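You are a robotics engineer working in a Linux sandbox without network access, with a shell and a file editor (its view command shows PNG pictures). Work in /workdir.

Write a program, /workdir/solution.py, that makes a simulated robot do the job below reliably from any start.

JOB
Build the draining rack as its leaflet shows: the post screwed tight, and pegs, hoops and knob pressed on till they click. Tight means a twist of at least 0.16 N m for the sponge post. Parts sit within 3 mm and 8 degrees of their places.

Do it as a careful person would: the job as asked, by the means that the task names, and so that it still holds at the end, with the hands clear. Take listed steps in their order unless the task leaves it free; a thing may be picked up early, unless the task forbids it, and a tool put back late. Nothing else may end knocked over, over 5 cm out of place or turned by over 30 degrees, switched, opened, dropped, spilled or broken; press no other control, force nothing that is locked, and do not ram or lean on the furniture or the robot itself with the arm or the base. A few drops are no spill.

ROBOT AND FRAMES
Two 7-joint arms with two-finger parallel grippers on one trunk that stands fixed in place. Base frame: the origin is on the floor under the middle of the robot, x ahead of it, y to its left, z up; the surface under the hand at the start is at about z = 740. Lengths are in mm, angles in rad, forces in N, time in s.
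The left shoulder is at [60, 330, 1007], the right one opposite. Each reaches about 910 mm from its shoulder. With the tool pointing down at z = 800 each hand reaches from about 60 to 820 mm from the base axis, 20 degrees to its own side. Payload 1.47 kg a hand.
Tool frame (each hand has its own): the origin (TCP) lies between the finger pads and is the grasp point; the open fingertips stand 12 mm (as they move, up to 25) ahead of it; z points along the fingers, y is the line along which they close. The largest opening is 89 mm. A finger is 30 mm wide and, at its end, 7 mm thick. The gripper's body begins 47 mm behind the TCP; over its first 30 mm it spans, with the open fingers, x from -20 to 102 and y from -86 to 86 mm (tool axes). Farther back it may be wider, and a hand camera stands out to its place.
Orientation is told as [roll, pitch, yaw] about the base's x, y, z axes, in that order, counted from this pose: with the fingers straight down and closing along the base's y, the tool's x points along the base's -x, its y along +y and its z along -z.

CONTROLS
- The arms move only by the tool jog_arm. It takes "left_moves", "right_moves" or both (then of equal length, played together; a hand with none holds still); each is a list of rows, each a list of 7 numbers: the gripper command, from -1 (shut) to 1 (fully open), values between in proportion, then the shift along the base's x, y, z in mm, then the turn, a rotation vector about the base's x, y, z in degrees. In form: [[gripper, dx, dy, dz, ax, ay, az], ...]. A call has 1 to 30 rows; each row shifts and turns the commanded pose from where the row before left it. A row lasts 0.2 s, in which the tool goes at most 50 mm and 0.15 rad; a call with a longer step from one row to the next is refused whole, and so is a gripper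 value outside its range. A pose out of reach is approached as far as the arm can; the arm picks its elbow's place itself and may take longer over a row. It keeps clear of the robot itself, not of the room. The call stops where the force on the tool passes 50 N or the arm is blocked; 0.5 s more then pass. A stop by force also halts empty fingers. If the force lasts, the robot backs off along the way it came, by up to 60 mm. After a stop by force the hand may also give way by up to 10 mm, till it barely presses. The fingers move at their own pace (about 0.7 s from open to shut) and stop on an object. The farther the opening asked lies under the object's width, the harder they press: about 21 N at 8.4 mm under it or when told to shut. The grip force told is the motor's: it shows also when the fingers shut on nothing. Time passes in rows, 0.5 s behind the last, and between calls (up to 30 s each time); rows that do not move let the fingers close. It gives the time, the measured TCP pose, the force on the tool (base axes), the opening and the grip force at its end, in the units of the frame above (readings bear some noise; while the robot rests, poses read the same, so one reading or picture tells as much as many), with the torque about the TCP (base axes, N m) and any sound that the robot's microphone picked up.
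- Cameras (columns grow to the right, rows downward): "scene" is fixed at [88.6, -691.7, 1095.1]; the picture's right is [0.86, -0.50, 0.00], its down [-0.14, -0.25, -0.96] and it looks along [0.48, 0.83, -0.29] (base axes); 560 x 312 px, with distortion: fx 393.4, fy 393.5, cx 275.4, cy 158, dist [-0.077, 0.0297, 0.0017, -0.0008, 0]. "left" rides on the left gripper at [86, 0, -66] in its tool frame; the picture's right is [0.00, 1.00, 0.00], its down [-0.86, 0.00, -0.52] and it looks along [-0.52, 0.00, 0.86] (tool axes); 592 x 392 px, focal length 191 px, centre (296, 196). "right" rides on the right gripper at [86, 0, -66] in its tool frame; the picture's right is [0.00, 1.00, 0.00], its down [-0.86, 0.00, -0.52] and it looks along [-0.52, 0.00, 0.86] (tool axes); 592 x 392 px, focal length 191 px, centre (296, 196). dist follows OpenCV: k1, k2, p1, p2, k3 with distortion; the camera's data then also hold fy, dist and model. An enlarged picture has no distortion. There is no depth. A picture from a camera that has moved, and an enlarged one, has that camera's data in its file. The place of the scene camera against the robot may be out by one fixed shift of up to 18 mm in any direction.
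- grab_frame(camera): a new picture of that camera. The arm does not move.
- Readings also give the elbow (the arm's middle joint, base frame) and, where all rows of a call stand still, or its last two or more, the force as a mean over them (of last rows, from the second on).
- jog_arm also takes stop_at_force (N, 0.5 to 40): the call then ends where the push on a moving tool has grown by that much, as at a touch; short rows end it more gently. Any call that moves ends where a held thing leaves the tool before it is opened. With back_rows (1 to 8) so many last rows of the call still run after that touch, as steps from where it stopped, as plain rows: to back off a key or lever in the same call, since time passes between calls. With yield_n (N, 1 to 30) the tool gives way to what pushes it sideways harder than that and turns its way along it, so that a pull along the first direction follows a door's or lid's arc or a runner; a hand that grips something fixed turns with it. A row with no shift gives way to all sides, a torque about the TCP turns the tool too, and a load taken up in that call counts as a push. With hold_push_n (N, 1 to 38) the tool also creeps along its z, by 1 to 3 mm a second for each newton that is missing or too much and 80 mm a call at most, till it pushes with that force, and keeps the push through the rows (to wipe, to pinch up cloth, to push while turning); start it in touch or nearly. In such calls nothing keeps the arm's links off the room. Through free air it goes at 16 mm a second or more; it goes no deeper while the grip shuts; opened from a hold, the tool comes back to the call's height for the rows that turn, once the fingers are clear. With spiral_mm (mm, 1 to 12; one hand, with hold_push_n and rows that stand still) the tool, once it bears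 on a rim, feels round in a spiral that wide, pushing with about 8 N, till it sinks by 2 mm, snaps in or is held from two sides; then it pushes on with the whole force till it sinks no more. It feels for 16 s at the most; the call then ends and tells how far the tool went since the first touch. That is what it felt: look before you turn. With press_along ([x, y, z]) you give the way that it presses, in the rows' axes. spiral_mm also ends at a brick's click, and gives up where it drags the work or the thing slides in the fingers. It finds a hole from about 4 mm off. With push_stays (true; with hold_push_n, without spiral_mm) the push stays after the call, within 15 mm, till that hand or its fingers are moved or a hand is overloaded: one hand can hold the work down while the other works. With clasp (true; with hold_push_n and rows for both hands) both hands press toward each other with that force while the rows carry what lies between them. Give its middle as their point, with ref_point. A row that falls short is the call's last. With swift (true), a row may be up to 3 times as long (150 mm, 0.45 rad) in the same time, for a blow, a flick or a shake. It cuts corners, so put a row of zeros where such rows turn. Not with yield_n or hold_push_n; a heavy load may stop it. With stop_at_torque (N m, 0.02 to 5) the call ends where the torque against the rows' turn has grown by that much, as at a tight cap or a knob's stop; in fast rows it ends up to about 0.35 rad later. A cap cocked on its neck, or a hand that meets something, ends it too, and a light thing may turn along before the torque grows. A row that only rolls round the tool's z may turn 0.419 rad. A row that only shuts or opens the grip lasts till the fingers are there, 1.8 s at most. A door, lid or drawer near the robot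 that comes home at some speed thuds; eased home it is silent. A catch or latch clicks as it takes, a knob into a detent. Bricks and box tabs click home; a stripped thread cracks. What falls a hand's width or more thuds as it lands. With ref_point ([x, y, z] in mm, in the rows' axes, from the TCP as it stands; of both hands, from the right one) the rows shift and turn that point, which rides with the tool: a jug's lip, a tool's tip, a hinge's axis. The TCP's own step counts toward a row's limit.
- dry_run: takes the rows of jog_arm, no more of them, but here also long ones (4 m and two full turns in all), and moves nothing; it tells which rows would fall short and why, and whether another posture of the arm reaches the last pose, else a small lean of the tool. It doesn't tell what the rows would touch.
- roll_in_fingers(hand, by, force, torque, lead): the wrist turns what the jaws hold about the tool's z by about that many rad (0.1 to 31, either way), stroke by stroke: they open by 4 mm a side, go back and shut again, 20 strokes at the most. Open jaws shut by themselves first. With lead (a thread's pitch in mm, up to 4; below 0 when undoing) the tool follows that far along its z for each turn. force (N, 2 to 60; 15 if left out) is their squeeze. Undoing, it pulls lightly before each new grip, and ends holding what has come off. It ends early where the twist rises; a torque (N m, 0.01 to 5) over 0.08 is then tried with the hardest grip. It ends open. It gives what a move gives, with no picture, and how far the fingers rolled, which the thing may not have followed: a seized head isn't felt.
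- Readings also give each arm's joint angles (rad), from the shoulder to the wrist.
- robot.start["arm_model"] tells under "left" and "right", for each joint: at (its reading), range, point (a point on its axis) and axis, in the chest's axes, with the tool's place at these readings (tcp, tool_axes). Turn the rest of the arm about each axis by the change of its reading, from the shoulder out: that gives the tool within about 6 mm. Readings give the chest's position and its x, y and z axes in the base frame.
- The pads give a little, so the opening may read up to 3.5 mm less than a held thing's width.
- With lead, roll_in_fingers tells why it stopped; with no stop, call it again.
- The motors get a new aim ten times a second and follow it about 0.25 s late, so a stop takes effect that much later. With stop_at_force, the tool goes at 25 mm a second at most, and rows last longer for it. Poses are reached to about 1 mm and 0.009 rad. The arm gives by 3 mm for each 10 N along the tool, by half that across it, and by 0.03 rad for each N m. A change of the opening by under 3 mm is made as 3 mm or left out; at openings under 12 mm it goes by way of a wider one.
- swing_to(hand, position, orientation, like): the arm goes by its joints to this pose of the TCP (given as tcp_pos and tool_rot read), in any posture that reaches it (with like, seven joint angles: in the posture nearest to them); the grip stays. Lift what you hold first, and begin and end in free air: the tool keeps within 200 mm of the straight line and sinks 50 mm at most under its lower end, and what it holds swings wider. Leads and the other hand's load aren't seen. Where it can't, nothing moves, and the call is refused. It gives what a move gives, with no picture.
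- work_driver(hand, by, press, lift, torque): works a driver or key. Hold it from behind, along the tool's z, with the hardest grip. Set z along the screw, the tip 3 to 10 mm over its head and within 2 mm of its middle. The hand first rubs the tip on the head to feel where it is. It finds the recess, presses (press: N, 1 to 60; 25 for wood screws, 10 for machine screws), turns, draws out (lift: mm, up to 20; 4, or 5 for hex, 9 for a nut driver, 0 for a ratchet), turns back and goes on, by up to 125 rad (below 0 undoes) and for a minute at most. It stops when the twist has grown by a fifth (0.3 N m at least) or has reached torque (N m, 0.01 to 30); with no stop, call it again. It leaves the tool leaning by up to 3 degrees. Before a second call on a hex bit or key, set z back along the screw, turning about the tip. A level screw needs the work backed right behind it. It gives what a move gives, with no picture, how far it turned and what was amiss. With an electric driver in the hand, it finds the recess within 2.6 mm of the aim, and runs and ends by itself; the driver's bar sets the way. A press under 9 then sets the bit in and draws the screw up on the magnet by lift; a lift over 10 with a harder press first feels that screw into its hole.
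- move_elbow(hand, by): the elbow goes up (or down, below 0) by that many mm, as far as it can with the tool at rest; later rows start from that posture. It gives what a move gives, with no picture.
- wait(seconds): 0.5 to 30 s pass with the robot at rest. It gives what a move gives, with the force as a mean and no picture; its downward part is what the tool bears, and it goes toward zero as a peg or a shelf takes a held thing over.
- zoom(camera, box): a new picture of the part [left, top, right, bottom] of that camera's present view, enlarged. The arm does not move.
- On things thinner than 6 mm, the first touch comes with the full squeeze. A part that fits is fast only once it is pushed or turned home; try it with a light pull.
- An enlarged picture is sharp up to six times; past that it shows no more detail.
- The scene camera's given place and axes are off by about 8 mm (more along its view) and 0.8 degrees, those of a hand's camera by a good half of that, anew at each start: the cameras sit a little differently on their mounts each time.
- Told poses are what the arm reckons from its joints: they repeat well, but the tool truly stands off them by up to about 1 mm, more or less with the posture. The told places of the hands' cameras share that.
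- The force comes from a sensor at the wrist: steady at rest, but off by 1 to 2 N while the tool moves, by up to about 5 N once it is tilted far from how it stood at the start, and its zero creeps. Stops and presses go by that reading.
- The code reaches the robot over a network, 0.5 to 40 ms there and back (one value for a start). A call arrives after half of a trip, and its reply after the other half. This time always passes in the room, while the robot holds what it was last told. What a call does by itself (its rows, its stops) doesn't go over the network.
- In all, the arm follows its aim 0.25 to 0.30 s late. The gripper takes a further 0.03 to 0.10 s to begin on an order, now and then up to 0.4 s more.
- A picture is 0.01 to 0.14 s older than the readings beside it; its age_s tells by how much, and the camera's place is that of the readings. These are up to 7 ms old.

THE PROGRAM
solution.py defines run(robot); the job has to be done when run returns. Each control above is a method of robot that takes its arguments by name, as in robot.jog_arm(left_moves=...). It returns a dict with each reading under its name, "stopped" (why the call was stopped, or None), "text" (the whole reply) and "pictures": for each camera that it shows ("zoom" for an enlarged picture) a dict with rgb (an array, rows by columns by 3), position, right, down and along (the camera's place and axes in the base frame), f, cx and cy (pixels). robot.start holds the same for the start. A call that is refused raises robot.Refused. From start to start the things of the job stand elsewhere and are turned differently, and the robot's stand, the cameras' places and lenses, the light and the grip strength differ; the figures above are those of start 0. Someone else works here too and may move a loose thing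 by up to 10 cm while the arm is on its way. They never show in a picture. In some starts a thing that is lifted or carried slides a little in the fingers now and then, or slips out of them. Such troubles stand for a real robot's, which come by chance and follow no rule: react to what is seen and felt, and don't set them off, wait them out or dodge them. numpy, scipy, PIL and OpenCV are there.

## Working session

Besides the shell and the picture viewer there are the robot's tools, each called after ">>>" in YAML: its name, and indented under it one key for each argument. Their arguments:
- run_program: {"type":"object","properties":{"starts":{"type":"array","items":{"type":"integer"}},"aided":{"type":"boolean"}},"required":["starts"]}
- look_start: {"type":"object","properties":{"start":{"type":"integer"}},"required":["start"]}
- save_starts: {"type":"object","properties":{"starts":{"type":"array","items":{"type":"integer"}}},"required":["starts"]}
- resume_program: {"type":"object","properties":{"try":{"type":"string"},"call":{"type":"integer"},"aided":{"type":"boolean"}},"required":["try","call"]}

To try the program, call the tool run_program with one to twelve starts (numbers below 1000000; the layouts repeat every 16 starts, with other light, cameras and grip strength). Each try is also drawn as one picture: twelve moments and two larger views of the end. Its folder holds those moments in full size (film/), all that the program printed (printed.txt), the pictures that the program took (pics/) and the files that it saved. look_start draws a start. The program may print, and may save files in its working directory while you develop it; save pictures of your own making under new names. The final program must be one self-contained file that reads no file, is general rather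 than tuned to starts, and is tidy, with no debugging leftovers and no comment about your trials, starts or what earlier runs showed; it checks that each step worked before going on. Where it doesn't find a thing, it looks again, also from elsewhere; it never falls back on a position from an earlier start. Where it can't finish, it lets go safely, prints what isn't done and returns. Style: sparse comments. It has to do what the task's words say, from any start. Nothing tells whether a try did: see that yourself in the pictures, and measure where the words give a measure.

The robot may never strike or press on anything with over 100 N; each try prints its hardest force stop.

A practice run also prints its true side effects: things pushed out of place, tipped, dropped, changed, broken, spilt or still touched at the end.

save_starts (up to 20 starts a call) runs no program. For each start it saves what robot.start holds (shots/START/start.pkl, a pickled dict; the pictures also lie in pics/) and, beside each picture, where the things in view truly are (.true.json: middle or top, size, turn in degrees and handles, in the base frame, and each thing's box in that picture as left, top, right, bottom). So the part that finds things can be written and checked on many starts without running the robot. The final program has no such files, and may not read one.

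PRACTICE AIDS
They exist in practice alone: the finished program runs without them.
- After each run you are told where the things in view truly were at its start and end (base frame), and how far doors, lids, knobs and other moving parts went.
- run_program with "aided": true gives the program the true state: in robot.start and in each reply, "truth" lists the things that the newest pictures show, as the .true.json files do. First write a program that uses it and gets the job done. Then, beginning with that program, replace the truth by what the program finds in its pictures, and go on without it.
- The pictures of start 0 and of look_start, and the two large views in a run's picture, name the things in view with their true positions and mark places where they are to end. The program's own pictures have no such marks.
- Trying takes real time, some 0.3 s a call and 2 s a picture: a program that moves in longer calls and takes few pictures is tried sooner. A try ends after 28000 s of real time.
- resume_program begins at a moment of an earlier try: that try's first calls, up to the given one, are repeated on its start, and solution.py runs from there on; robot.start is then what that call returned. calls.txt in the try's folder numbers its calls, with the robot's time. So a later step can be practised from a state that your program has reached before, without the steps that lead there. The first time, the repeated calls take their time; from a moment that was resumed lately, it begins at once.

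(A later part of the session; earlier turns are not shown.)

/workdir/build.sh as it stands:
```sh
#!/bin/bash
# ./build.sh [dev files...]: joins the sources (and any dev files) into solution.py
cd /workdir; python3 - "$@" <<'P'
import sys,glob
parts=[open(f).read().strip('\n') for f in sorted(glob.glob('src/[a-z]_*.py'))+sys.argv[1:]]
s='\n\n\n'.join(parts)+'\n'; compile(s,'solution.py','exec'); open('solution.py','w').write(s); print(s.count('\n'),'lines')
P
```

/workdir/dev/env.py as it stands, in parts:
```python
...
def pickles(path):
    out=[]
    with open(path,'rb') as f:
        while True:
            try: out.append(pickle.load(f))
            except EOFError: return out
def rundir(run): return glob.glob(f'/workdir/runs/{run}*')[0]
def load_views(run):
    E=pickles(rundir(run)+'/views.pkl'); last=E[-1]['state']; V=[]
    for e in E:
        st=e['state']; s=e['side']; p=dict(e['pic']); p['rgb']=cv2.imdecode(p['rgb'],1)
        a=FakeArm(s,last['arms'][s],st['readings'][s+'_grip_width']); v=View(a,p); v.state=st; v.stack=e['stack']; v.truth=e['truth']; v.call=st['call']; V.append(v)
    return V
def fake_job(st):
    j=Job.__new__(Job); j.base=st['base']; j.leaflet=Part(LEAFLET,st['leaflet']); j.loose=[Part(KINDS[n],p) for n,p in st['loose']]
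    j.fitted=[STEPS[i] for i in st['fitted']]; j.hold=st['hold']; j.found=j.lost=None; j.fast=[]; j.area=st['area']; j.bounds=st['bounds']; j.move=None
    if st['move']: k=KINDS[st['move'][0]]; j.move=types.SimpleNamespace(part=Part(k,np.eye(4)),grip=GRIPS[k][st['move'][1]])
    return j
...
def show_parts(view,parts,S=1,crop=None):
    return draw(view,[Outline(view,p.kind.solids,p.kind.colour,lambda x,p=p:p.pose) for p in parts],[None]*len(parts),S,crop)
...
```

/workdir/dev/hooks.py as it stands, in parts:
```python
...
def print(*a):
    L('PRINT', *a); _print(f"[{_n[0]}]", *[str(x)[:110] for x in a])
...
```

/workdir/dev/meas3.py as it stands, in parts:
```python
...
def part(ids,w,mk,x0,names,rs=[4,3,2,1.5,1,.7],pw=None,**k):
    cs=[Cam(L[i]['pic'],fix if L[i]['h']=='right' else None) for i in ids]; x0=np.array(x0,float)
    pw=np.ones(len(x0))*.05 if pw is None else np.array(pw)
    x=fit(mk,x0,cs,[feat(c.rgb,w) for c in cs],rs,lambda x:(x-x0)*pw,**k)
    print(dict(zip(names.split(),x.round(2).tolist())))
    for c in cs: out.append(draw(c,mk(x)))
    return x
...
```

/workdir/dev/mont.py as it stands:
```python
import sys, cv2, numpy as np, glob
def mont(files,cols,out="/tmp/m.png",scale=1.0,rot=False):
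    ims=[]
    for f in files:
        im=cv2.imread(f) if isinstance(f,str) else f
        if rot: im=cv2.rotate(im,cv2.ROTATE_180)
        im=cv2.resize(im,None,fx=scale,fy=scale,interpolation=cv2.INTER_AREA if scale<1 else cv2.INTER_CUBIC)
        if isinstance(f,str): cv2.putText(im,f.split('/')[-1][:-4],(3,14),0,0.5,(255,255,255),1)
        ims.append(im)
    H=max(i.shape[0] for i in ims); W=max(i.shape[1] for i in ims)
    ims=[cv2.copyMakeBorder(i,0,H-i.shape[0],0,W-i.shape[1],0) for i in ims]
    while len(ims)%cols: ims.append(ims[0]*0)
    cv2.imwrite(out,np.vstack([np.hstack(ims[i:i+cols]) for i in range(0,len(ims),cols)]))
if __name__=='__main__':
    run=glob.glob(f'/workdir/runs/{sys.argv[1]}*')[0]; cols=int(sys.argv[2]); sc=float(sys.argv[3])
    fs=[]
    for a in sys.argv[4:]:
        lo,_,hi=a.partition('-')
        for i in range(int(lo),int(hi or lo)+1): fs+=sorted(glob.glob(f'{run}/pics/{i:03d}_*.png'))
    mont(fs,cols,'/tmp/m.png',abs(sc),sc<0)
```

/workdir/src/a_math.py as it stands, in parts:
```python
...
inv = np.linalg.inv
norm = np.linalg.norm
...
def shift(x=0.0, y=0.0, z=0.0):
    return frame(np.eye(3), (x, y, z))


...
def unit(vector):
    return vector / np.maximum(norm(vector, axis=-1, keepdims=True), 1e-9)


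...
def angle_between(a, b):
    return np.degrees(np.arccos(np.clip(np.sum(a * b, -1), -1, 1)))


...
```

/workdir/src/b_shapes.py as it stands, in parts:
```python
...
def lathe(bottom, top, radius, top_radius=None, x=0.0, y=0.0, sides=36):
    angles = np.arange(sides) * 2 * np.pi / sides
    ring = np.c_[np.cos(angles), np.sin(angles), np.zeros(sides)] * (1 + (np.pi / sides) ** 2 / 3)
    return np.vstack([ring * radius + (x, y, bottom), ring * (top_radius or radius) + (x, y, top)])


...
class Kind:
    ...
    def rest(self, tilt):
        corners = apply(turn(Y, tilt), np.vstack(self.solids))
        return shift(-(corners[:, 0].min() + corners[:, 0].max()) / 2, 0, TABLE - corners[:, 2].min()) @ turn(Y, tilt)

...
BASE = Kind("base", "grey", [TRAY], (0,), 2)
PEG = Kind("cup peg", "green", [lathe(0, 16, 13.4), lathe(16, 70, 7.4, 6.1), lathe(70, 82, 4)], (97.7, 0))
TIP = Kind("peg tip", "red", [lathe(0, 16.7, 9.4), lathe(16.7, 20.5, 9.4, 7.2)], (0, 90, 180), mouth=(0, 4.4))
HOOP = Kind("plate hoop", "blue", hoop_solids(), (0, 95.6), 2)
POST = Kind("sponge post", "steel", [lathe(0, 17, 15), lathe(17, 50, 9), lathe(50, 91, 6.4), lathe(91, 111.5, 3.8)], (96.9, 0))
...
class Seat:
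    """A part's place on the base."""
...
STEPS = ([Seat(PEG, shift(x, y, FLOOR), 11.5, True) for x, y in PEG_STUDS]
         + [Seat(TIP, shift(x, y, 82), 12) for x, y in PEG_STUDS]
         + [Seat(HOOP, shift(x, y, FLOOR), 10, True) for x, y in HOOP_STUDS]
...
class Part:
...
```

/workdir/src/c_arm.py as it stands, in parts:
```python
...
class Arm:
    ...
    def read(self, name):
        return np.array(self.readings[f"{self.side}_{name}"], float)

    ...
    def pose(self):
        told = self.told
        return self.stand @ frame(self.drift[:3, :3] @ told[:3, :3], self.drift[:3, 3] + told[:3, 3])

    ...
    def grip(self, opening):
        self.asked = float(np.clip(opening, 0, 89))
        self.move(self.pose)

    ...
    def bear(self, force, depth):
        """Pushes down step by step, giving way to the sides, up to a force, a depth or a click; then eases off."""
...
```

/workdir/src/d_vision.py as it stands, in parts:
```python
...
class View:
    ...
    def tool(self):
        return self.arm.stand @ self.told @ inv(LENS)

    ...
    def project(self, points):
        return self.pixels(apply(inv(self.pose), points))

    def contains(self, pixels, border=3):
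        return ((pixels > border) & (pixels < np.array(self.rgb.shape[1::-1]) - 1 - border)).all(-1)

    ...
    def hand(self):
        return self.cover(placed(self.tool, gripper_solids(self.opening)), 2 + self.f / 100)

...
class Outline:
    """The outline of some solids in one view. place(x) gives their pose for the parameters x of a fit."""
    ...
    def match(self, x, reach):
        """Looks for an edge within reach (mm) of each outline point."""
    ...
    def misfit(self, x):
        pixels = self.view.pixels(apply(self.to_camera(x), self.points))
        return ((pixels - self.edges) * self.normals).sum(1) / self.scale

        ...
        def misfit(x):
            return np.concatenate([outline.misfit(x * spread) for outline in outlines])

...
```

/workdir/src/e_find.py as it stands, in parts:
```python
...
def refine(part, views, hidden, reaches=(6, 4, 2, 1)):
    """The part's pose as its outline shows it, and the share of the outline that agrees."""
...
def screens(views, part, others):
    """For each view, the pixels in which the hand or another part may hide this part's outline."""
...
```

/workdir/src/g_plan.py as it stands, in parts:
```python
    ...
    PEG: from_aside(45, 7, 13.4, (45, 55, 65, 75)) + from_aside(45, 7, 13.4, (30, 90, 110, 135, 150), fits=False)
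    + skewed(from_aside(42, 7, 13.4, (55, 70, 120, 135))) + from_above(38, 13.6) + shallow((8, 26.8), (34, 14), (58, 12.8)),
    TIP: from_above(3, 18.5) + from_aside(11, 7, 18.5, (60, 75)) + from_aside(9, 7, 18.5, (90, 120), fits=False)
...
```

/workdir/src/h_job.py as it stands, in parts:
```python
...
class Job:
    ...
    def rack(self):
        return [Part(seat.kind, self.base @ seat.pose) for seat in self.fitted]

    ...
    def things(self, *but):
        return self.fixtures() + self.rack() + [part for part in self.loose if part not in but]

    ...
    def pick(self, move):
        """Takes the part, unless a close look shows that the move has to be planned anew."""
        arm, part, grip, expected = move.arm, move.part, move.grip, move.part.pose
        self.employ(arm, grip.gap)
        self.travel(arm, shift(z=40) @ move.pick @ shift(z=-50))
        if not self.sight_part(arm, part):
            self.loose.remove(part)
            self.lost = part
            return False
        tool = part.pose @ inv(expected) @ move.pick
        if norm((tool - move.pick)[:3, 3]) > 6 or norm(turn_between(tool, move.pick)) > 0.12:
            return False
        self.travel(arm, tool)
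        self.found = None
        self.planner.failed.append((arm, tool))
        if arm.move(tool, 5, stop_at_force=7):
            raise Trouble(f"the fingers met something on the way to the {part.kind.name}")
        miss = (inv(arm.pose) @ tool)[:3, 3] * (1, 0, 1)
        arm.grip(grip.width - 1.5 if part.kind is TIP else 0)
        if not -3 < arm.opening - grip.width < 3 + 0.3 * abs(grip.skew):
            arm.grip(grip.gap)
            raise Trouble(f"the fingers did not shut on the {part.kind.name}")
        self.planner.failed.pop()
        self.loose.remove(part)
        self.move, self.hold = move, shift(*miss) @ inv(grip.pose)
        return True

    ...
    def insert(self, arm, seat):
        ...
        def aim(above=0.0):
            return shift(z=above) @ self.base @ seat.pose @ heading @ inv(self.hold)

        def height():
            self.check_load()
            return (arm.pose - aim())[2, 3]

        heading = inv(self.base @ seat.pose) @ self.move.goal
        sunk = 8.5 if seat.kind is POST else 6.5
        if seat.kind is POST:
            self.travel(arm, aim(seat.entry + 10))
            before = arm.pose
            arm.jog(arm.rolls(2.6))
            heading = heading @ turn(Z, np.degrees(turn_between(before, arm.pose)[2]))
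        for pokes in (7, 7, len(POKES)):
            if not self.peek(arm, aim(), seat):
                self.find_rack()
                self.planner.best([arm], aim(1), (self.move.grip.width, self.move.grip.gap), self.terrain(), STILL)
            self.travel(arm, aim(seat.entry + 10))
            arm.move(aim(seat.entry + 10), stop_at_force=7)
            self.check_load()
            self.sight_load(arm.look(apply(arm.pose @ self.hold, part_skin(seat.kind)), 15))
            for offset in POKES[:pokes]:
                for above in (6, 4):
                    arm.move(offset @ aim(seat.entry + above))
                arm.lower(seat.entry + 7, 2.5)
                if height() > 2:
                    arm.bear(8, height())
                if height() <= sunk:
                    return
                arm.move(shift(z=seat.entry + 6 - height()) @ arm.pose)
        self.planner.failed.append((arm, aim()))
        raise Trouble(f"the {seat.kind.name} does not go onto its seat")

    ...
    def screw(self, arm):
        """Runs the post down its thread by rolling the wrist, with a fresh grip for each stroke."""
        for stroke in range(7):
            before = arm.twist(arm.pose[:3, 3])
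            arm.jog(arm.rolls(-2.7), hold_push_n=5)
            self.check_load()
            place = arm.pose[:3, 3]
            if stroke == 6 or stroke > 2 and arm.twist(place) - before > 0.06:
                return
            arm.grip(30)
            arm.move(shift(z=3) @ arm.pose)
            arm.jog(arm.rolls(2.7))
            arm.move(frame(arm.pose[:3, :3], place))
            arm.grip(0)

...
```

```bash
cd /workdir && cat > dev/lg.sh <<'E'
#!/bin/bash
# lg.sh RUN FROM TO [grep -v pattern]: the log between two calls
awk -F'[][ ]' -v a=$2 -v b=$3 '$2>=a && $2<=b' /workdir/runs/$1*/log.txt | grep -Ev "${4:-stock|stop_at_f=7 .*w [0-9.]+ +$}" | sed -E 's/^\[([0-9]+) [0-9]+\]/\1/; s/  */ /g; s/\[ /[/g; s/ \]/]/g; s/\. / /g; s/\.\]/]/g; s/ \((left|right) hand\)//; s/stop_at_f=/f/' | cut -c1-${W:-150}
E
chmod +x dev/lg.sh; dev/lg.sh 020_start18 19 260
```

```text
19 STEP 0 cup peg
19 MOVE cup peg [455.1 268.1 754.4] left lean 65+ skew 0 cost 3.6 final
21 sight_part q 0.69 n 176 [-3.5 -2.1 -0.6]
24 grip 0 13.5 27.2 [443.5 256.2 770.9] [0.3 -0.1 -0.5]
24 insert
26 sight_rack q 0.91 n 53 [-0.3 -1.3 -0.1 -0]
29 sight_load q 0.83/0.83 [1.3 -0.1 -0.2] [0.1 -1.6 0]
32 l 10 f2.5 [717.6 -6.5 808] F [0.2 -0.1 0.1] w 13.5 row 6: TOUCH 
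40 bear 8 [0.3 -0 8.9 0.2 -0.2] -> [0.1 0.1 5.7 0.2 -0.4] F [0.5 0.2 -2.2] 
40 8.9:3(1.4) 8.2:5(2.5) 5.5:4(0.8) 5.2:7(2.1) 5.3:8(0.1) 5.3:8(0.1) 4.7:10(1.6) 5.7:-2(0.5)
47 l 1 [717 -6.4 798.7] F [0.7 -0.2 10.7] w 13.5 snap
48 bear 26 [0.1 0.1 5.7 0.2 -0.4] -> [0.1 0 -0.3 -0.2 -0.3] F [0 0 0.1] snap
48 5.8:3(2.1) 5.7:4(0.6) 5.4:8(2.5) 4.8:10(2.0) 4.1:11(1.1) 3.6:13(0.8) 99.7:11(0.8) 99.7:0(0.0)
49 grip 27 27.2 0.0 [716.9 -6.4 798.6] [0 0 -0.5]
52 sight_rack q 0.93 n 157 [-0 1.3 0 0.1]
52 TILT q 0.95 [0 0 0.1] [-0.2 -0.3]
52 sits q 0.91 n 113 [0.1 0 0.2]
52 STEP 1 cup peg
52 MOVE cup peg [529.9 7.8 754.4] left lean 65+ skew 0 cost 3.3 final
54 sight_part q 0.68 n 176 [-2.2 -1.2 -0.9]
57 grip 0 13.2 28.0 [517.6 -3.6 771.5] [0 -0.3 -0.2]
57 insert
59 sight_rack q 0.90 n 269 [-0.1 -0.8 -0.4 -0.2]
62 sight_load q 0.86/0.86 [1.8 -0.1 -0.2] [0 -1.7 0]
65 l 10 f2.5 [717.3 -47 810.8] F [0 0.2 0.1] w 13.2 row 5: TOUCH 
71 bear 8 [0.6 0 10.7 -0.1 -0.1] -> [0.8 0.1 6.8 0 -0.2] F [0.9 -0.4 -2.1] 
71 10.3:2(0.7) 9.0:5(2.1) 8.5:6(0.3) 6.4:6(0.3) 5.9:8(1.7) 6.8:-2(1.0)
75 l 10 f2.5 [718.2 -46.4 810.5] F [0 0.1 0.3] w 13.2 row 5: TOUCH 
81 bear 8 [1.4 0.3 10.4 0 0.2] -> [1.6 0.6 5.8 -0.1 0.2] F [-0.1 0.2 1.1] 
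81 10.1:3(1.2) 9.1:5(1.7) 6.8:4(0.4) 6.4:7(1.5) 5.8:8(0.6) 5.8:1(0.2)
88 l 1 [718.3 -46.4 800.9] F [-1.3 0 13.7] w 13.2 snap
89 bear 26 [1.6 0.6 5.8 -0.1 0.2] -> [1.3 0.5 0.7 -0.1 -0.1] F [0 -0.5 1.2] snap
89 5.8:3(1.7) 5.7:6(1.1) 5.7:8(2.0) 5.2:10(1.4) 4.8:12(2.2) 4.4:15(2.0) 0.8:14(1.2) 0.7:1(0.5)
90 grip 27 27.2 0.1 [717.9 -46.4 800.7] [-0.2 -0.2 0.1]
93 sight_rack q 0.68 n 183 [0.1 0.2 0 -0]
93 TILT q 0.93 [0 0 0.1] [1.9 0.5]
93 sits q 0.73 n 109 [0.1 -0 0.2]
93 STEP 2 cup peg
93 MOVE cup peg [531.3 -136.4 754.4] right lean 45- skew 0 cost 4.8 final
96 sight_part q 0.87 n 213 [2.2 -3.1 0.9]
99 grip 0 13.5 27.5 [547.3 -151.1 770] [-0.6 -1.4 4.6]
99 insert
101 sight_rack q 0.69 n 562 [-0.1 -0.1 0 -0.1]
104 sight_load q 0.83/0.95 [2.1 0.1 -1.4] [-0.3 0.9 -0]
107 r 10 f2.5 [719.7 -92.7 815.8] F [1.4 2.3 -2.3] w 13.5 row 4: TOUCH 
114 bear 8 [0.3 0.4 11.4 0.2 0.1] -> [0.9 0.2 6 -0.3 -0.3] F [-0.1 2.6 0.8] 
114 10.1:3(1.0) 8.9:5(0.5) 6.9:4(0.7) 6.5:7(1.6) 6.2:8(0.9) 6.0:8(0.2) 6.0:1(2.6)
120 r 1 [720.4 -92.8 804.8] F [3 0.8 9] w 13.5 snap
121 bear 26 [0.9 0.2 6 -0.3 -0.3] -> [1.3 0.8 0.7 -0.2 -0.4] F [-0.2 1.8 0.4] snap
121 6.0:4(1.5) 6.0:7(2.0) 5.7:9(1.3) 5.4:10(0.6) 4.4:14(0.6) 0.6:12(0.6) 0.7:0(1.8)
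122 grip 27 27.2 0.0 [720.8 -93.5 804.7] [2.4 1.1 -2.6]
125 sight_rack q 0.67 n 677 [-0.4 1.4 -0 0]
125 TILT q 0.81 [0 0 0.2] [0.5 -0.2]
125 sits q 0.88 n 195 [0.3 -0.1 0.7]
125 STEP 3 cup peg
125 MOVE cup peg [533.3 230 754.4] left lean 90+ skew 0 cost 6.4 [489.7 -85.7 755.5]
128 sight_part q 0.67 n 199 [-2.7 2.4 -0.4]
131 grip 0 14.0 28.0 [534.9 239.1 766.9] [-0.5 0.3 0]
131 put_down
133 sight_load q 0.80/0.87 [-0.6 -0.3 -1.4] [0.1 -3 0]
135 l 11 f3 [524.6 -121.2 766.8] F [-0.2 0 -0.1] w 14.0 row 8: TOUCH 
136 grip 27 27.2 0.0 [524.6 -121.2 766.9] [-0.2 -0.2 0]
137 MOVE cup peg [515.1 -111.1 754.4] right lean 45- skew 0 cost 4.5 final
140 sight_part q 0.87 n 211 [2 -0.2 0.1]
143 grip 0 13.5 27.6 [529.8 -124.5 770.1] [0 -1.8 4.5]
143 insert
146 sight_rack q 0.64 n 325 [2.1 0.9 -0.4 -0.3]
149 sight_load q 0.78/0.78 [1.6 -0 -1.1] [0.4 -0.3 -0]
152 r 10 f2.5 [740.7 -155.8 813.8] F [2 0.7 1.6] w 13.5 row 6: TOUCH 
158 bear 8 [-0.6 0.7 9.7 0.1 -0] -> [-0.3 0.8 4.9 -0 0.1] F [-2.3 0.8 1] 
158 9.8:3(2.3) 8.4:5(2.5) 6.1:4(1.4) 5.3:7(1.2) 4.9:8(1.5) 4.9:1(2.4)
164 r 1 [740.2 -155.7 804] F [2.5 1.4 12.4] w 13.5 snap
165 bear 26 [-0.3 0.8 4.9 -0 0.1] -> [-1.3 0.9 -0.1 0.2 -0.2] F [-0.7 2.5 0.8] snap
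165 4.9:3(1.9) 4.8:7(3.6) 4.8:8(0.7) 4.6:12(2.1) 3.7:14(2.4) 100.0:12(1.7) 99.9:1(2.6)
166 grip 27 27.2 0.0 [740.7 -156.5 804.6] [1.7 0.2 1.1]
169 sight_rack q 0.68 n 411 [-0.5 0.2 -0.1 0.1]
169 TILT q 0.74 [-0 0 0.1] [-0.3 -0.1]
169 sits q 0.83 n 139 [-0.1 0.3 0.6]
169 STEP 4 peg tip
169 MOVE peg tip [487.2 94.6 750.2] left lean 30- skew 0 cost 3.8 final
172 sight_part q 0.49 n 90 [-1.6 -0.1]
175 grip 17 17.2 20.5 [489.8 96.2 771.9] [-0.1 -0.2 -0.3]
175 insert
176 l 18 [496.3 94.6 787.2] F [-0.4 -0.3 -0.3] w 17.2 row 2: the held thing left the tool 
176 PRINT peg tip: the left hand did not get through (stopped in row 2: the held thing left the tool; the commanded pose is now the measured one)
176 set_aside
176 put_down
178 sight_load q 0.00/0.16 [-0 0 0] [0 0 0]
180 l 11 f3 [520.3 -112.6 767.6] F [-0.5 -0.1 0.4] w 17.2 row 11: TOUCH 
181 grip 32 32.5 0.1 [520.3 -112.6 767.6] [-0.4 -0.1 0.1]
182 MOVE peg tip [518 -116 750.2] left lean 30- skew 0 cost 3.4 final
184 sight_part q 0.00 n 90 [0 0]
184 search
190 candidates [('1.52', [484.0, 94.0, 748.0], [-1.0, 5.0, -8.0], 1), ('1.52', [484.0, 94.0, 748.0], [-1.0, 5.0, -9.0], 1), ('1.51', [484.0, 96.0, 747
196 candidates [('1.76', [485.0, 94.0, 746.0], [-1.0, 0.0, 10.0], 1), ('1.75', [486.0, 94.0, 746.0], [-1.0, 0.0, 10.0], 1), ('1.63', [485.0, 94.0, 750
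196 PRINT found peg tip [485.5 94.3 746.1] [-0.6 0.3 10] True
196 MOVE peg tip [485.5 94.3 746.1] left lean 30- skew 0 cost 3.7 final
198 sight_part q 0.68 n 89 [-1 -0.2 0.3 0.2 -0.2 -0]
201 l 1 [487.1 92.4 768.4] F [-0.1 -0.6 -0.4] w 18.5 row 1: the held thing left the tool 
201 grip 17 18.5 2.5 [487.1 92.4 768.4] [-0.1 -0.6 -0.4]
201 insert
203 sight_rack q 0.64 n 686 [-2.4 -4.2 -1.3 0.4]
206 sight_load q 0.79/0.85 [3.4 0 0.6] [0 1.1 -0]
209 l 10 f2.5 [731.9 14 853.7] F [-0.3 -0.2 0] w 18.8 row 10: TOUCH 
213 bear 8 [0.8 -0.8 2.8 0.1 0] -> [0.8 -0.9 -3.3 0.5 -0.1] F [0.2 -0.3 0] 
213 2.7:2(0.9) 0.2:2(0.8) 96.1:1(0.8) 96.7:0(0.4)
214 grip 32 32.0 0.1 [732.2 13.8 847.9] [-0.5 -0.2 0]
217 sight_rack q 0.72 n 653 [0.8 0.4 -0.9 0.1]
217 sits q 0.73 n 91 [-0.1 -0 -0.6]
217 STEP 5 peg tip
217 MOVE peg tip [551.6 148.8 750.2] left lean 30- skew 0 cost 3.3 final
219 sight_part q 0.51 n 90 [-4.7 1.7]
222 l 1 [544.5 155 772.9] F [-0.5 0 0.1] w 18.5 row 1: the held thing left the tool 
222 grip 17 18.5 1.1 [544.5 155 772.9] [-0.5 0 0.1]
222 insert
224 sight_rack q 0.67 n 694 [-0 -0.2 0 -0.1]
227 sight_load q 0.48/0.81 [7 -0.3 -4.4] [-0 -0.5 0]
230 l 10 f2.5 [732.3 -29.3 865.5] F [-0.5 0.1 0.3] w 18.5 row 6: TOUCH 
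235 bear 8 [0.1 -0 9.3 0.1 -0.2] -> [-1.9 -0.1 -0.7 0.1 -0.2] F [0 0.8 1] 
235 8.5:2(0.5) 5.6:2(1.4) 2.4:1(0.6) 99.5:1(0.9) 99.3:1(0.8)
236 grip 32 32.0 0.1 [730.1 -29.3 855.5] [-0.6 -0.3 0.5]
239 sight_rack q 0.69 n 707 [-0.1 -0.1 0.1 0]
239 sits q 0.23 n 92 [-0.6 0.1 -1.8]
239 search
245 candidates [('1.78', [736.0, -37.0, 836.0], [5.0, -6.0, -7.0], 1), ('1.75', [737.0, -37.0, 834.0], [-4.0, 6.0, 7.0], 1), ('1.73', [736.0, -37.0, 8
251 candidates [('1.77', [737.0, -37.0, 835.0], [-5.0, 7.0, 5.0], 1), ('1.76', [737.0, -37.0, 835.0], [-5.0, 7.0, 5.0], 1), ('1.74', [737.0, -37.0, 83
251 PRINT found peg tip [737.3 -37.1 834.9] [-4.9 7.1 5.1] True
251 PRINT NOT SITTING peg tip
251 MOVE peg tip [737.3 -37.1 834.9] left lean 36- skew 0 cost 7.7 [514 -114 740]
253 sight_part q 0.74 n 83 [-1.1 -1.2 -0 -0 -0.1 0]
256 grip 17 18.8 4.6 [731.6 -30.8 860.9] [-0.6 0.2 1.1]
256 put_down
258 sight_load q 0.68/0.88 [10.8 -0.4 -1.8] [0 -10.5 0]
260 l 11 f3 [520.8 -91.8 769.7] F [-0.4 -0.1 0.4] w 18.8 row 11: TOUCH 
```

```bash
cd /workdir && cat > /tmp/a.py <<'E'
exec(open('/workdir/dev/env.py').read())
ims=[]
for run,calls in (('020_start18',(172,219,206,227,239)),('018_start18',(162,))):
  V=load_views(run)
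  for k,v in enumerate(V):
    if v.call in calls:
        j=fake_job(v.state)
        if 'sight_part' in v.stack:
            p=min((p for p in j.loose if p.kind is TIP),key=lambda p:norm(v.project(p.middle)-(296,196))); p.pose=refine(p,[v],[v.hand()])[0]
        elif j.hold is not None: p=Part(TIP,v.tool@j.hold)
        else: p=j.rack()[-1]
        c=(v.project(p.middle)*2).astype(int); r=int(2*v.f/norm(p.middle-v.pose[:3,3])*24)
        im=show_parts(v,[p],2); im=cv2.copyMakeBorder(im,r,r,r,r,0)[c[1]:c[1]+2*r,c[0]:c[0]+2*r]
        ims.append(cv2.resize(np.uint8(255*(im/255)**0.7),(380,380),interpolation=cv2.INTER_CUBIC))
mont(ims,3)
E
python3 /tmp/a.py
```

```text
(no output)
```

View /tmp/m.png

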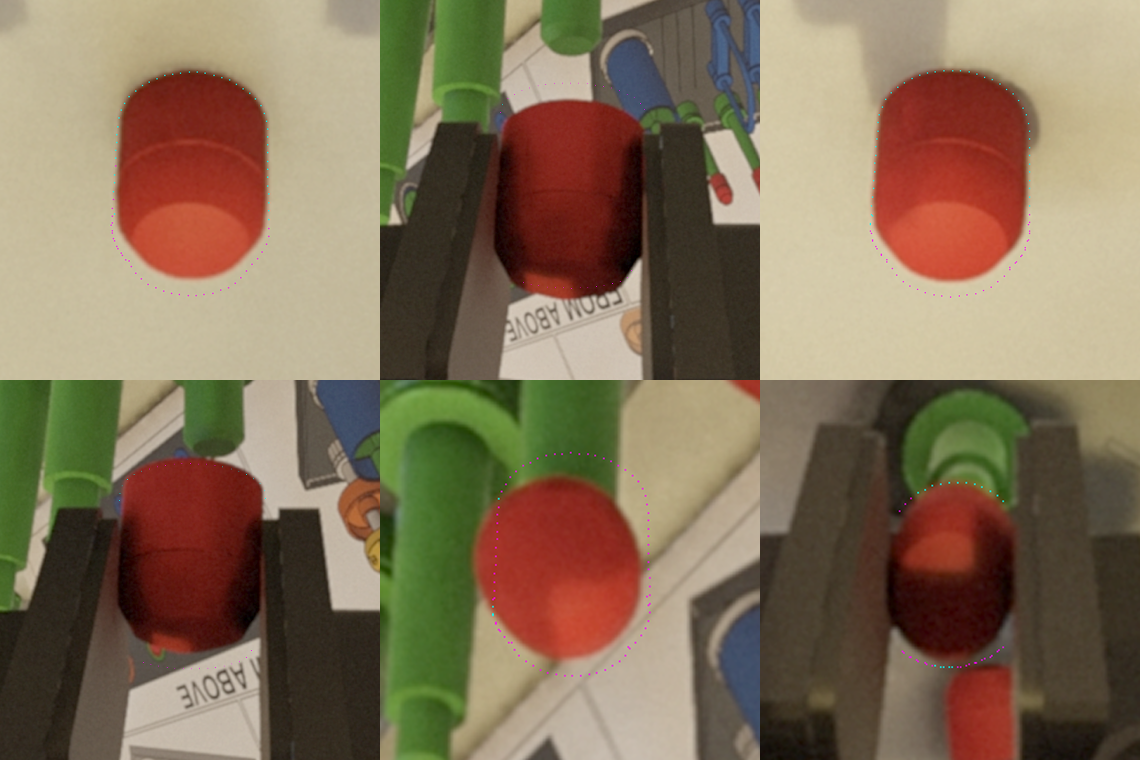

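```bash
cd /workdir && cat > /tmp/a.py <<'E'
exec(open('/workdir/dev/env.py').read())
from scipy.optimize import minimize
data=[]
for run in ('020_start18','018_start18','020_start20','018_start20'):
  V=load_views(run)
  for v in V:
    if 'sight_part' in v.stack and 'do' in v.stack:
        j=fake_job(v.state); c=[p for p in j.loose if p.kind is TIP and p.pose[2,2]>.99 and abs(p.pose[2,3]-740)<.1 and v.contains(v.project(p.middle),60) and norm(p.middle-v.pose[:3,3])<230]
        for p in c:
            data.append((v,p,screens([v],p,j.things(p))[0]))
print(len(data),[int(angle_between(unit(p.middle-v.pose[:3,3]),-Z)) for v,p,h in data])
def ev(q,pr=False):
    r,h1,h2,r2,r0=q; k=replace(TIP,solids=[lathe(0,h1,r0,r),lathe(h1,h2,r,r2)]); c=[];Q=[]
    for v,p,h in data:
        P=Part(k,p.pose); P.pose,qq=refine(P,[v],[h],(4,2,1)); o=Outline(v,k.solids,'red',lambda x:P.pose,h); o.match(None,1.5); m=o.misfit(None)[o.strength>8]
        if len(m)>20: c.append(np.mean(np.minimum(abs(m),1))); Q.append(qq)
    if pr: print(np.round(Q,2))
    return np.mean(c)
print(ev((9.4,16.7,20.5,7.2,9.4),1))
r=minimize(ev,(9.2,14.5,20,6.2,9.2),method='Nelder-Mead',options=dict(maxfev=130,initial_simplex=np.array((9.2,14.5,20,6.2,9.2))+np.r_[[np.zeros(5)],np.diag([.3,1.5,1,.8,.3])])); print(r.x,r.fun,ev(r.x,1))
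E
time python3 /tmp/a.py
```

```text
25 [42, 47, 47, 46, 45, 4, 15, 15, 7, 52, 47, 2, 16, 47, 59, 14, 22, 14, 14, 14, 25, 3, 59, 14, 22]
[0.48 0.5  0.5  0.5  0.87 0.37 0.74 0.83 0.39 0.51 0.73 0.47 0.47 0.79 0.76 0.79 0.77 0.79 0.97 0.47 0.82 0.77]
0.40702670256167833
[0.96 0.96 0.96 0.96 0.96 0.96 0.96 0.96 0.93 0.96 0.97 0.96 0.95 0.96 0.96 0.96 0.96 0.95 0.97 0.95 0.96 0.96]
[ 9.2  14.61 18.46  6.89  9.21] 0.09543840632255166 0.09543840632255166
real	0m10.073s
user	0m9.815s
sys	0m0.425s
```

```bash
cd /workdir && dev/lg.sh 020_start20 19 275 'stock|stop_at_f=7 .*w [0-9.]+ +$|grip 27| [0-9.]+:-?[0-9]+\(|insert|TOUCH|snap$' | head -90
```

```text
19 STEP 0 cup peg
19 MOVE cup peg [447.8 167 754.4] left lean 65+ skew 0 cost 3.8 final
21 sight_part q 0.76 n 173 [1 -1.1 0.1]
24 grip 0 13.6 28.2 [458.3 155.1 770.1] [-0.2 0.2 0.3]
26 sight_rack q 0.89 n 88 [-1.5 -2.3 -0.4 -0.1]
29 sight_load q 0.90/0.90 [-0.5 -0.1 -0.1] [0.1 -0.6 0]
38 bear 8 [0.2 -0 8.4 -0.1 0.2] -> [0.2 0.1 4.5 -0 0.1] F [1.9 -0.8 -0.2] 
49 sight_rack q 0.77 n 172 [0.7 0.8 -0.1 -0.3]
49 TILT q 0.96 [0 -0 0.1] [-0.2 0.4]
49 sits q 0.80 n 110 [0 0 0.1]
49 STEP 1 cup peg
49 MOVE cup peg [493.4 442.6 754.4] left lean 75+ skew 0 cost 4.1 final
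51 sight_part q 0.77 n 182 [-1.1 -2.4 0.8]
54 grip 0 13.6 28.1 [495.7 429.6 769.6] [-0.4 0 0.5]
56 sight_rack q 0.92 n 257 [0.1 0.3 -0.4 -0.2]
59 sight_load q 0.84/0.84 [0.4 -0 -0.2] [-0 -1.1 -0]
67 bear 8 [-0.3 0.7 9.7 0.2 -0.2] -> [-0.3 1 5.3 0.1 -0.3] F [-1.8 -0.8 1.1] 
78 sight_rack q 0.94 n 203 [-0.4 0.5 0.1 0.3]
78 TILT q 0.97 [0 0 0.1] [-0.1 0.2]
78 sits q 0.95 n 125 [0 0.1 0.1]
78 STEP 2 cup peg
78 MOVE cup peg [560.6 310.9 754.4] left lean 75+ skew 0 cost 5.4 final
80 sight_part q 0.79 n 183 [1.5 2.5 -0.7]
83 grip 0 14.0 28.1 [573.6 323.1 769.1] [0 -0.1 0.6]
85 sight_rack q 0.87 n 426 [0.3 -0.1 -0.2 -0.3]
88 sight_load q 0.86/0.86 [0.8 -0.1 0] [0.1 -1 -0]
97 bear 8 [0.1 0.6 10.6 0.3 0.1] -> [0.1 0.4 5.6 0 0.1] F [0.3 0.2 1] 
108 sight_rack q 0.97 n 320 [-0.2 0.3 0 0.2]
108 TILT q 0.97 [0 0 0.2] [-0.1 -0]
108 sits q 0.97 n 127 [0.1 0.1 0.2]
108 STEP 3 cup peg
108 MOVE cup peg [545.1 394.6 754.4] left lean 110+ skew 0 cost 5.7 [576 278 755.5]
110 sight_part q 0.89 n 208 [-0.2 2.3 -0.7]
113 grip 0 13.6 27.9 [548.2 402.1 771.4] [-0.2 -0.4 0.7]
113 put_down
115 sight_load q 0.82/0.89 [0.8 0.1 -1] [-0.1 -1.5 -0]
119 MOVE cup peg [576 318 754.4] left lean 65+ skew 0 cost 3.2 final
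121 sight_part q 0.75 n 173 [1 1.1 0.5]
124 grip 0 13.6 27.4 [577.1 329.1 771.1] [-0.6 -0.5 0.4]
126 sight_rack q 0.89 n 488 [0.3 0.2 0.1 -0]
129 sight_load q 0.88/0.88 [0.5 -0.1 -0.2] [0.1 -1.7 0]
138 bear 8 [0.7 0.3 11.9 0.1 -0] -> [0.6 0.3 6.9 0.2 0.2] F [0.6 -0.8 -1.7] 
148 bear 8 [1.6 0.4 12 -0.1 -0.2] -> [1.7 0.3 6.7 0.4 -0.4] F [-2.3 0.9 0.9] 
158 bear 8 [0.7 -1.4 13.6 -0.1 0.1] -> [0.7 -0.2 6.7 0 -0] F [1.5 1.4 1.2] 
168 bear 8 [-0.9 -0.9 11.4 0 -0] -> [-0.6 -0.8 6.4 -0 -0.3] F [-0.1 0.4 1.2] 
179 sight_rack q 0.92 n 448 [-0.3 0.4 0 0.2]
179 TILT q 0.95 [0 0 0] [-0.3 -0.4]
179 sits q 0.88 n 109 [0 -0.1 0.1]
179 STEP 4 peg tip
179 MOVE peg tip [541.1 122.5 750.2] left lean 15+ skew 0 cost 3.0 final
181 sight_part q 0.80 n 103 [-0.1 2.5]
184 l 1 [538.5 124.3 771.5] F [-0.6 -0.6 0.7] w 18.4 row 1: the held thing left the tool 
184 grip 17 18.4 1.8 [538.5 124.3 771.5] [-0.6 -0.6 0.7]
186 sight_rack q 0.86 n 528 [0.5 -0 -0.1 0.1]
189 sight_load q 0.90/0.93 [-0.8 -0 -0.9] [-0 3.5 -0]
198 bear 8 [1.1 -0.2 10.7 0 -0.1] -> [1.2 0.2 -0.6 0 -0.1] F [0.2 0.1 0.9] 
199 grip 32 32.0 0.1 [718.8 166.2 852.6] [-0.6 -0.6 0.6]
202 sight_rack q 0.83 n 522 [-0 -0 -0.1 -0.2]
202 sits q 0.96 n 102 [0.5 -0.1 -0.8]
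202 STEP 5 peg tip
202 MOVE peg tip [538.3 178.2 750.2] left lean 15+ skew 0 cost 3.0 final
204 sight_part q 0.79 n 102 [-0.5 4]
207 grip 17 17.6 21.0 [536.1 180.9 770.3] [-0.7 -0.1 0.5]
208 l 12 [560.6 171.3 850.5] F [-0.7 0.1 0.7] w 16.4 row 5: the held thing left the tool 
208 PRINT peg tip: the left hand did not get through (stopped in row 5: the held thing left the tool; the commanded pose is now the measured one)
208 set_aside
208 put_down
210 sight_load q 0.00/0.00 [-0 0 0] [0 -0 0]
213 grip 32 32.5 0.0 [495.3 142.4 768.2] [-0.2 -0.3 0.3]
214 MOVE peg tip [496 144 750.2] left lean 15+ skew 0 cost 3.0 final
216 sight_part q 0.00 n 103 [0 0]
216 search
222 candidates [('1.75', [564.0, 134.0, 750.0], [0.0, 0.0, -10.0], 0), ('1.70', [564.0, 133.0, 749.0], [2.0, 1.0, -10.0], 1), ('1.69', [564.0, 133.0, 
228 candidates [('1.73', [565.0, 133.0, 748.0], [-5.0, 9.0, -0.0], 1), ('1.67', [565.0, 133.0, 749.0], [-6.0, 8.0, -0.0], 0), ('1.62', [563.0, 134.0, 
228 PRINT found peg tip [565.1 132.9 749.4] [-5.2 8.6 0] False
228 MOVE peg tip [491.6 291.6 750.2] left lean 15+ skew 0 cost 3.1 final
230 sight_part q 0.78 n 101 [-1.9 1.5]
233 grip 17 18.0 3.4 [489.7 295.4 771.3] [-0.4 -0.4 0.9]
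235 sight_rack q 0.77 n 681 [1.2 0 0.9 -0]
238 sight_load q 0.92/0.93 [-1.4 -0 -0.8] [0 3.2 0]
248 bear 8 [-0.3 -1.1 10.7 0.2 0.3] -> [-0.1 0.6 -2.1 -0.3 -0.2] F [0.2 0.5 0] 
249 grip 32 32.5 0.1 [717.7 119.1 851.8] [-0.7 -0.4 0.8]
252 sight_rack q 0.91 n 687 [-0.4 0 -0 -0]
252 sits q 0.96 n 102 [0 -0.2 -0.2]
252 STEP 6 peg tip
252 MOVE peg tip [477.2 329.8 750.2] right lean 30+ skew 0 cost 3.6 final
255 sight_part q 0.97 n 120 [-1.2 2.7]
258 grip 17 18.4 2.8 [471.7 330.5 772.6] [0.2 0.5 0.1]
260 sight_rack q 0.76 n 544 [-1.7 -0.2 -0.1 0.3]
263 sight_load q 0.90/0.91 [-0.6 -0.1 -0.2] [-0 1.3 0]
```

```bash
cd /workdir && python3 - <<'E'
p='src/b_shapes.py'; s=open(p).read()
s=s.replace("[lathe(0, 16.7, 9.4), lathe(16.7, 20.5, 9.4, 7.2)]","[lathe(0, 14.6, 9.2), lathe(14.6, 18.5, 9.2, 6.9)]").replace("Seat(TIP, shift(x, y, 82), 12)","Seat(TIP, shift(x, y, 83), 11)")
open(p,'w').write(s)
p='src/h_job.py'; s=open(p).read()
s=s.replace("arm.grip(grip.width - 1.5 if part.kind is TIP else 0)","arm.grip(0)")
s=s.replace("        sunk = 8.5 if seat.kind is POST else 6.5\n","")
s=s.replace("""                if height() > 2:
                    arm.bear(8, height())
                if height() <= sunk:""","""                arm.bear(8, height() + 3)
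                if height() < min(seat.entry - 3, 8.5):""")
open(p,'w').write(s)
E
cat > dev/shapefit.py <<'E'
exec(open('/workdir/dev/env.py').read())
from scipy.optimize import minimize
def gather(kind,runs,most=24):
    data=[]
    for run in runs:
        for v in load_views(run):
            if 'sight_part' in v.stack:
                j=fake_job(v.state)
                for p in j.loose:
                    if p.kind is kind and v.contains(v.project(p.middle),90) and norm(p.middle-v.pose[:3,3])<260 and refine(p,[v],screens([v],p,j.things(p)))[1]>.5:
                        data.append((v,p,screens([v],p,j.things(p))[0]))
    return data[::len(data)//most+1]
def shapefit(kind,data,make,x0,dx,n=200):
    def ev(q,pr=False):
        solids,tilt=make(q); k=replace(kind,solids=solids); c=[];Q=[]
        for v,p,h in data:
            P=Part(k,p.pose@inv(kind.rest(kind.tilts[0]))@k.rest(tilt)); P.pose,qq=refine(P,[v],[h],(4,2,1)); o=Outline(v,k.solids,k.colour,lambda x:P.pose,h); o.match(None,1.5); m=o.misfit(None)[o.strength>8]
            if len(m)>20: c.append(np.mean(np.minimum(abs(m),1))); Q.append(qq)
        if pr: print('%.3f'%np.mean(c),np.round(Q,2))
        return np.mean(c)
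    ev(x0,1); r=minimize(ev,x0,method='Nelder-Mead',options=dict(maxfev=n,initial_simplex=np.array(x0)+np.r_[[np.zeros(len(x0))],np.diag(dx)])); print(r.x); ev(r.x,1)
E
cat > /tmp/a.py <<'E'
exec(open('/workdir/dev/shapefit.py').read())
d=gather(PEG,('020_start18','020_start20','018_start17','018_start16'))
d=[x for x in d if abs(x[1].pose[2,2])<.3]
shapefit(PEG,d,lambda q:([lathe(0,q[0],q[1]),lathe(q[0],q[2],q[3],q[4]),lathe(q[2],q[5],q[6])],q[7]),(16,13.4,70,7.4,6.1,82,4,97.7),(.5,.3,.5,.2,.2,.5,.2,-1),350)
E
time python3 /tmp/a.py
```

```text
0.244 [0.69 0.68 0.87 0.67 0.87 0.77 0.77 0.8  0.89 0.75 0.92 0.97 0.92 0.93 0.87 0.8  0.84 0.88 0.94]
[15.41 13.16 70.12  7.26  5.94 81.08  4.   96.08]
0.123 [0.86 0.83 0.93 0.86 0.94 0.97 0.97 0.98 0.94 0.98 0.95 0.95 0.89 0.96 0.95 0.95 0.95 0.92 0.93]
real	0m24.778s
user	0m24.749s
sys	0m0.204s
```

```bash
cd /workdir && sed -i 's/\[lathe(0, 16, 13.4), lathe(16, 70, 7.4, 6.1), lathe(70, 82, 4)\], (97.7, 0)/[lathe(0, 15.4, 13.2), lathe(15.4, 70, 7.3, 5.9), lathe(70, 81.2, 4)], (96.1, 0)/' src/b_shapes.py && sed -i 's/shallow((8, 26.8)/shallow((8, 26.4)/' src/g_plan.py && cat > dev/only.py <<'E'
E
./build.sh dev/hooks.py; dev/lg.sh 018_start17 50 90 | cut -c1-230
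```

```text
1716 lines
52 sight_rack q 0.73 n 531 [0.1 0.4 -0.2 -0.1]
52 sits q 0.90 n 193 [0.3 -0.1 0.7]
52 STEP 2 cup peg
52 MOVE cup peg [593.1 490.9 754.4] left lean 125+ skew 0 cost 7.9 [502.3 160.3 755.5]
55 sight_part q 0.92 n 209 [0.1 0.5 -0.4]
58 grip 0 26.8 25.5 [564 492.7 781.3] [0.5 0 -0.1]
58 put_down
60 PRINT cup peg: the left hand did not get through (it fell short)
60 set_aside
60 put_down
62 sight_load q 0.96/0.96 [2.6 0.3 0.2] [-0.2 1.7 0]
64 l 11 f3 [455.4 226.6 783.7] F [0.3 0.2 0.6] w 25.2 row 8: TOUCH 
65 grip 41 41.2 0.1 [455.4 226.6 783.7] [0.1 0.1 0.1]
66 MOVE cup peg [424 226 754.4] left lean 45- skew 0 cost 4.6 final
68 sight_part q 0.93 n 212 [-0.3 0.9 -1.1]
71 grip 0 13.6 25.7 [409.6 227.1 769.9] [0.4 0.4 0]
71 insert
72 PRINT cup peg: the left hand did not get through (it fell short)
72 set_aside
72 put_down
73 PRINT cup peg: the left hand did not get through (it fell short)
73 set_aside
73 put_down
74 PRINT cup peg: the left hand did not get through (it fell short)
74 set_aside
74 put_down
75 PRINT cup peg: the left hand did not get through (it fell short)
75 set_aside
75 put_down
76 PRINT cup peg: the left hand did not get through (it fell short)
76 PRINT Stopped: the cup peg could not be fitted Not done: cup peg, cup peg, peg tip, peg tip, peg tip, peg tip, plate hoop, plate hoop, plate hoop, 
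76 set_aside
76 put_down
77 PRINT While letting go: the left hand did not get through (it fell short)
77 set_aside
77 put_down
78 PRINT While letting go: the left hand did not get through (it fell short)
78 set_aside
78 put_down
79 PRINT While letting go: the left hand did not get through (it fell short)
```

```bash
cd /workdir && ls runs/018_start17; sed -n '58,61p;71,74p' runs/018_start17/calls.txt | cut -c1-500; cat > /tmp/a.py <<'E'
exec(open('/workdir/dev/env.py').read())
S=pickles(rundir('018_start17')+'/states.pkl'); print(S[0]['model']['left'][1].T)
for v in load_views('018_start17'):
    if v.call>50: print(v.call, v.state['readings']['left_joint angles'], v.state['readings']['left_elbow'], v.state['readings']['left_tcp_pos'])
E
python3 /tmp/a.py
```

```text
calls.txt
film
film.png
log.txt
pics
printed.txt
solution.py
states.pkl
views.pkl
58 127.0 s jog_arm
59 134.4 s jog_arm
60 136.0 s jog_arm
61 137.8 s jog_arm
71 154.2 s jog_arm
72 156.2 s jog_arm
73 157.0 s jog_arm
74 157.8 s jog_arm
[[-3.05 -2.02 -3.05 -0.05 -3.05 -1.66 -3.05]
 [ 3.05  2.06  3.05  3.16  3.05  3.11  3.05]]
52 [-0.094, -0.66, -0.258, 2.503, -0.168, 1.288, -0.253] [-80.3, 330.1, 1270.1] [328.4, 450.1, 999.9]
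55 [0.23, 0.127, -0.595, 2.347, 0.874, 0.414, -1.316] [145.0, 340.2, 1291.9] [540.7, 497.9, 866.1]
62 [1.318, 1.485, -1.606, 1.89, 1.201, 1.974, 2.512] [184.0, 61.0, 1033.9] [453.6, 227.0, 795.4]
68 [2.737, 1.237, -1.262, 2.99, 2.44, 0.347, -0.745] [-179.8, 173.0, 1088.1] [371.6, 228.2, 839.9]
```

```bash
cd /workdir && cat > solution.py <<'E'
def run(robot):
    def show(r): print(r['text'][:330].replace('\n',' | ')); print(r.get('left_joint angles'), r.get('left_elbow'), r.get('left_tcp_pos'), r.get('left_tool_rot'))
    s=robot.start; print(s['left_joint angles'], s['left_elbow'], s['left_tcp_pos'], s['left_tool_rot'])
    rows=[[-1,30,-10,0,0,0,0]]*6
    show(robot.dry_run(left_moves=rows))
    show(robot.dry_run(left_moves=[[-1,0,0,0,0,0,7]]*10))
    show(robot.dry_run(left_moves=[[-1,0,0,0,0,0,-7]]*10))
    show(robot.move_elbow(hand='left',by=250))
    show(robot.dry_run(left_moves=rows))
    show(robot.dry_run(left_moves=[[-1,0,0,0,0,0,7]]*10))
    show(robot.dry_run(left_moves=[[-1,0,0,0,0,0,-7]]*10))
E
```

```text
(no output)
```

>>> resume_program:
  try: "018_start17"
  call: 72

```text
start 17: the program ran to its end; ended at 157 s after 7 calls; force stops 0; side effects: dr peg3 is still touched; picture: runs/021_start17/film.png
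truly, at the start (base frame, mm): draining rack base middle [637.0, -20.0, 752.0], turned -91.0 degrees; peg tip middle [451.0, 313.0, 750.0], turned -16.0 degrees; peg tip middle [410.0, 347.0, 750.0], turned 73.0 degrees; peg tip middle [512.0, 212.0, 750.0], turned -100.0 degrees; peg tip middle [561.0, 153.0, 750.0], turned -41.0 degrees; cutlery beaker middle [505.0, -222.0, 780.0], turned 59.0 degrees; cutlery divider middle [734.0, -273.0, 788.0], turned 74.0 degrees; sponge dish middle [406.0, -268.0, 747.0], turned 86.0 degrees; brush hanger middle [440.0, 36.0, 747.0], turned 83.0 degrees; plate hoop middle [587.0, 361.0, 779.0], turned -104.0 degrees; plate hoop middle [662.0, 282.0, 779.0], turned -84.0 degrees; plate hoop middle [643.0, 232.0, 779.0], turned -91.0 degrees; plate hoop middle [674.0, 162.0, 779.0], turned -104.0 degrees; cup peg middle [768.0, 284.0, 750.0], turned -68.0 degrees; cup peg middle [463.0, 196.0, 750.0], turned -139.0 degrees; cup peg middle [381.0, 250.0, 750.0], turned -141.0 degrees
truly, at the end (base frame, mm): draining rack base middle [637.0, -20.0, 752.0], turned -91.0 degrees; peg tip middle [451.0, 313.0, 750.0], turned -16.0 degrees; peg tip middle [410.0, 347.0, 750.0], turned 73.0 degrees; peg tip middle [512.0, 212.0, 750.0], turned -100.0 degrees; peg tip middle [561.0, 153.0, 750.0], turned -41.0 degrees; cutlery beaker middle [505.0, -222.0, 780.0], turned 59.0 degrees; cutlery divider middle [734.0, -273.0, 788.0], turned 74.0 degrees; sponge dish middle [406.0, -268.0, 747.0], turned 86.0 degrees; brush hanger middle [440.0, 36.0, 747.0], turned 83.0 degrees; plate hoop middle [587.0, 361.0, 779.0], turned -104.0 degrees; plate hoop middle [662.0, 282.0, 779.0], turned -84.0 degrees; plate hoop middle [643.0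, 232.0, 779.0], turned -91.0 degrees; plate hoop middle [674.0, 162.0, 779.0], turned -104.0 degrees; cup peg middle [768.0, 284.0, 750.0], turned -68.0 degrees; cup peg middle [693.0, 49.0, 794.0], turned -167.0 degrees; cup peg middle [696.0, 96.0, 793.0], turned -174.0 degrees
[2.468, 2.054, -1.244, 2.662, 2.142, 1.016, -0.78] [-106.1, 134.0, 855.9] [472.2, 171.7, 808.4] [-0.627, 0.608, 2.368]
left hand would fall short: row 1, 2, 3, 4, 5, 6 (row 1: the arm would meet the robot's body; short by 32.0 mm and 0.0 rad; another posture of the arm reaches the last pose)
None None None None
left hand would fall short: row 1, 2, 3, 4, 5, 6, 7, 8, 9, 10 (row 1: the arm would meet the robot's body; short by 0.0 mm and 0.122 rad; another posture of the arm reaches the last pose)
None None None None
left hand would fall short: row 5, 6, 7, 8, 9, 10 (row 5: the arm would meet the robot's body; short by 0.0 mm and 0.105 rad; another posture of the arm reaches the last pose)
None None None None
t: 157.1 | left_tcp_pos: [471.9, 172.0, 808.3] | left_tool_rot: [-0.627, 0.609, 2.368] | left_contact_force: [-0.1, 0.2, -0.1] | left_ft_torque: [-0.03, 0.0, -0.04] | left_grip_width: 13.6 | left_finger_force: 25.6 | left_joint angles: [2.47, 2.053, -1.243, 2.663, 2.142, 1.014, -0.78] | left_elbow: [-106.1, 134.0, 855.9] | left hand out of reach,
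[2.47, 2.053, -1.243, 2.663, 2.142, 1.014, -0.78] [-106.1, 134.0, 855.9] [471.9, 172.0, 808.3] [-0.627, 0.609, 2.368]
left hand would fall short: row 1, 2, 3, 4, 5, 6 (row 1: the arm would meet the robot's body; short by 32.0 mm and 0.0 rad; another posture of the arm reaches the last pose)
None None None None
left hand would fall short: row 1, 2, 3, 4, 5, 6, 7, 8, 9, 10 (row 1: the arm would meet the robot's body; short by 0.0 mm and 0.122 rad; another posture of the arm reaches the last pose)
None None None None
left hand would fall short: row 5, 6, 7, 8, 9, 10 (row 5: the arm would meet the robot's body; short by 0.0 mm and 0.105 rad; another posture of the arm reaches the last pose)
None None None None
```

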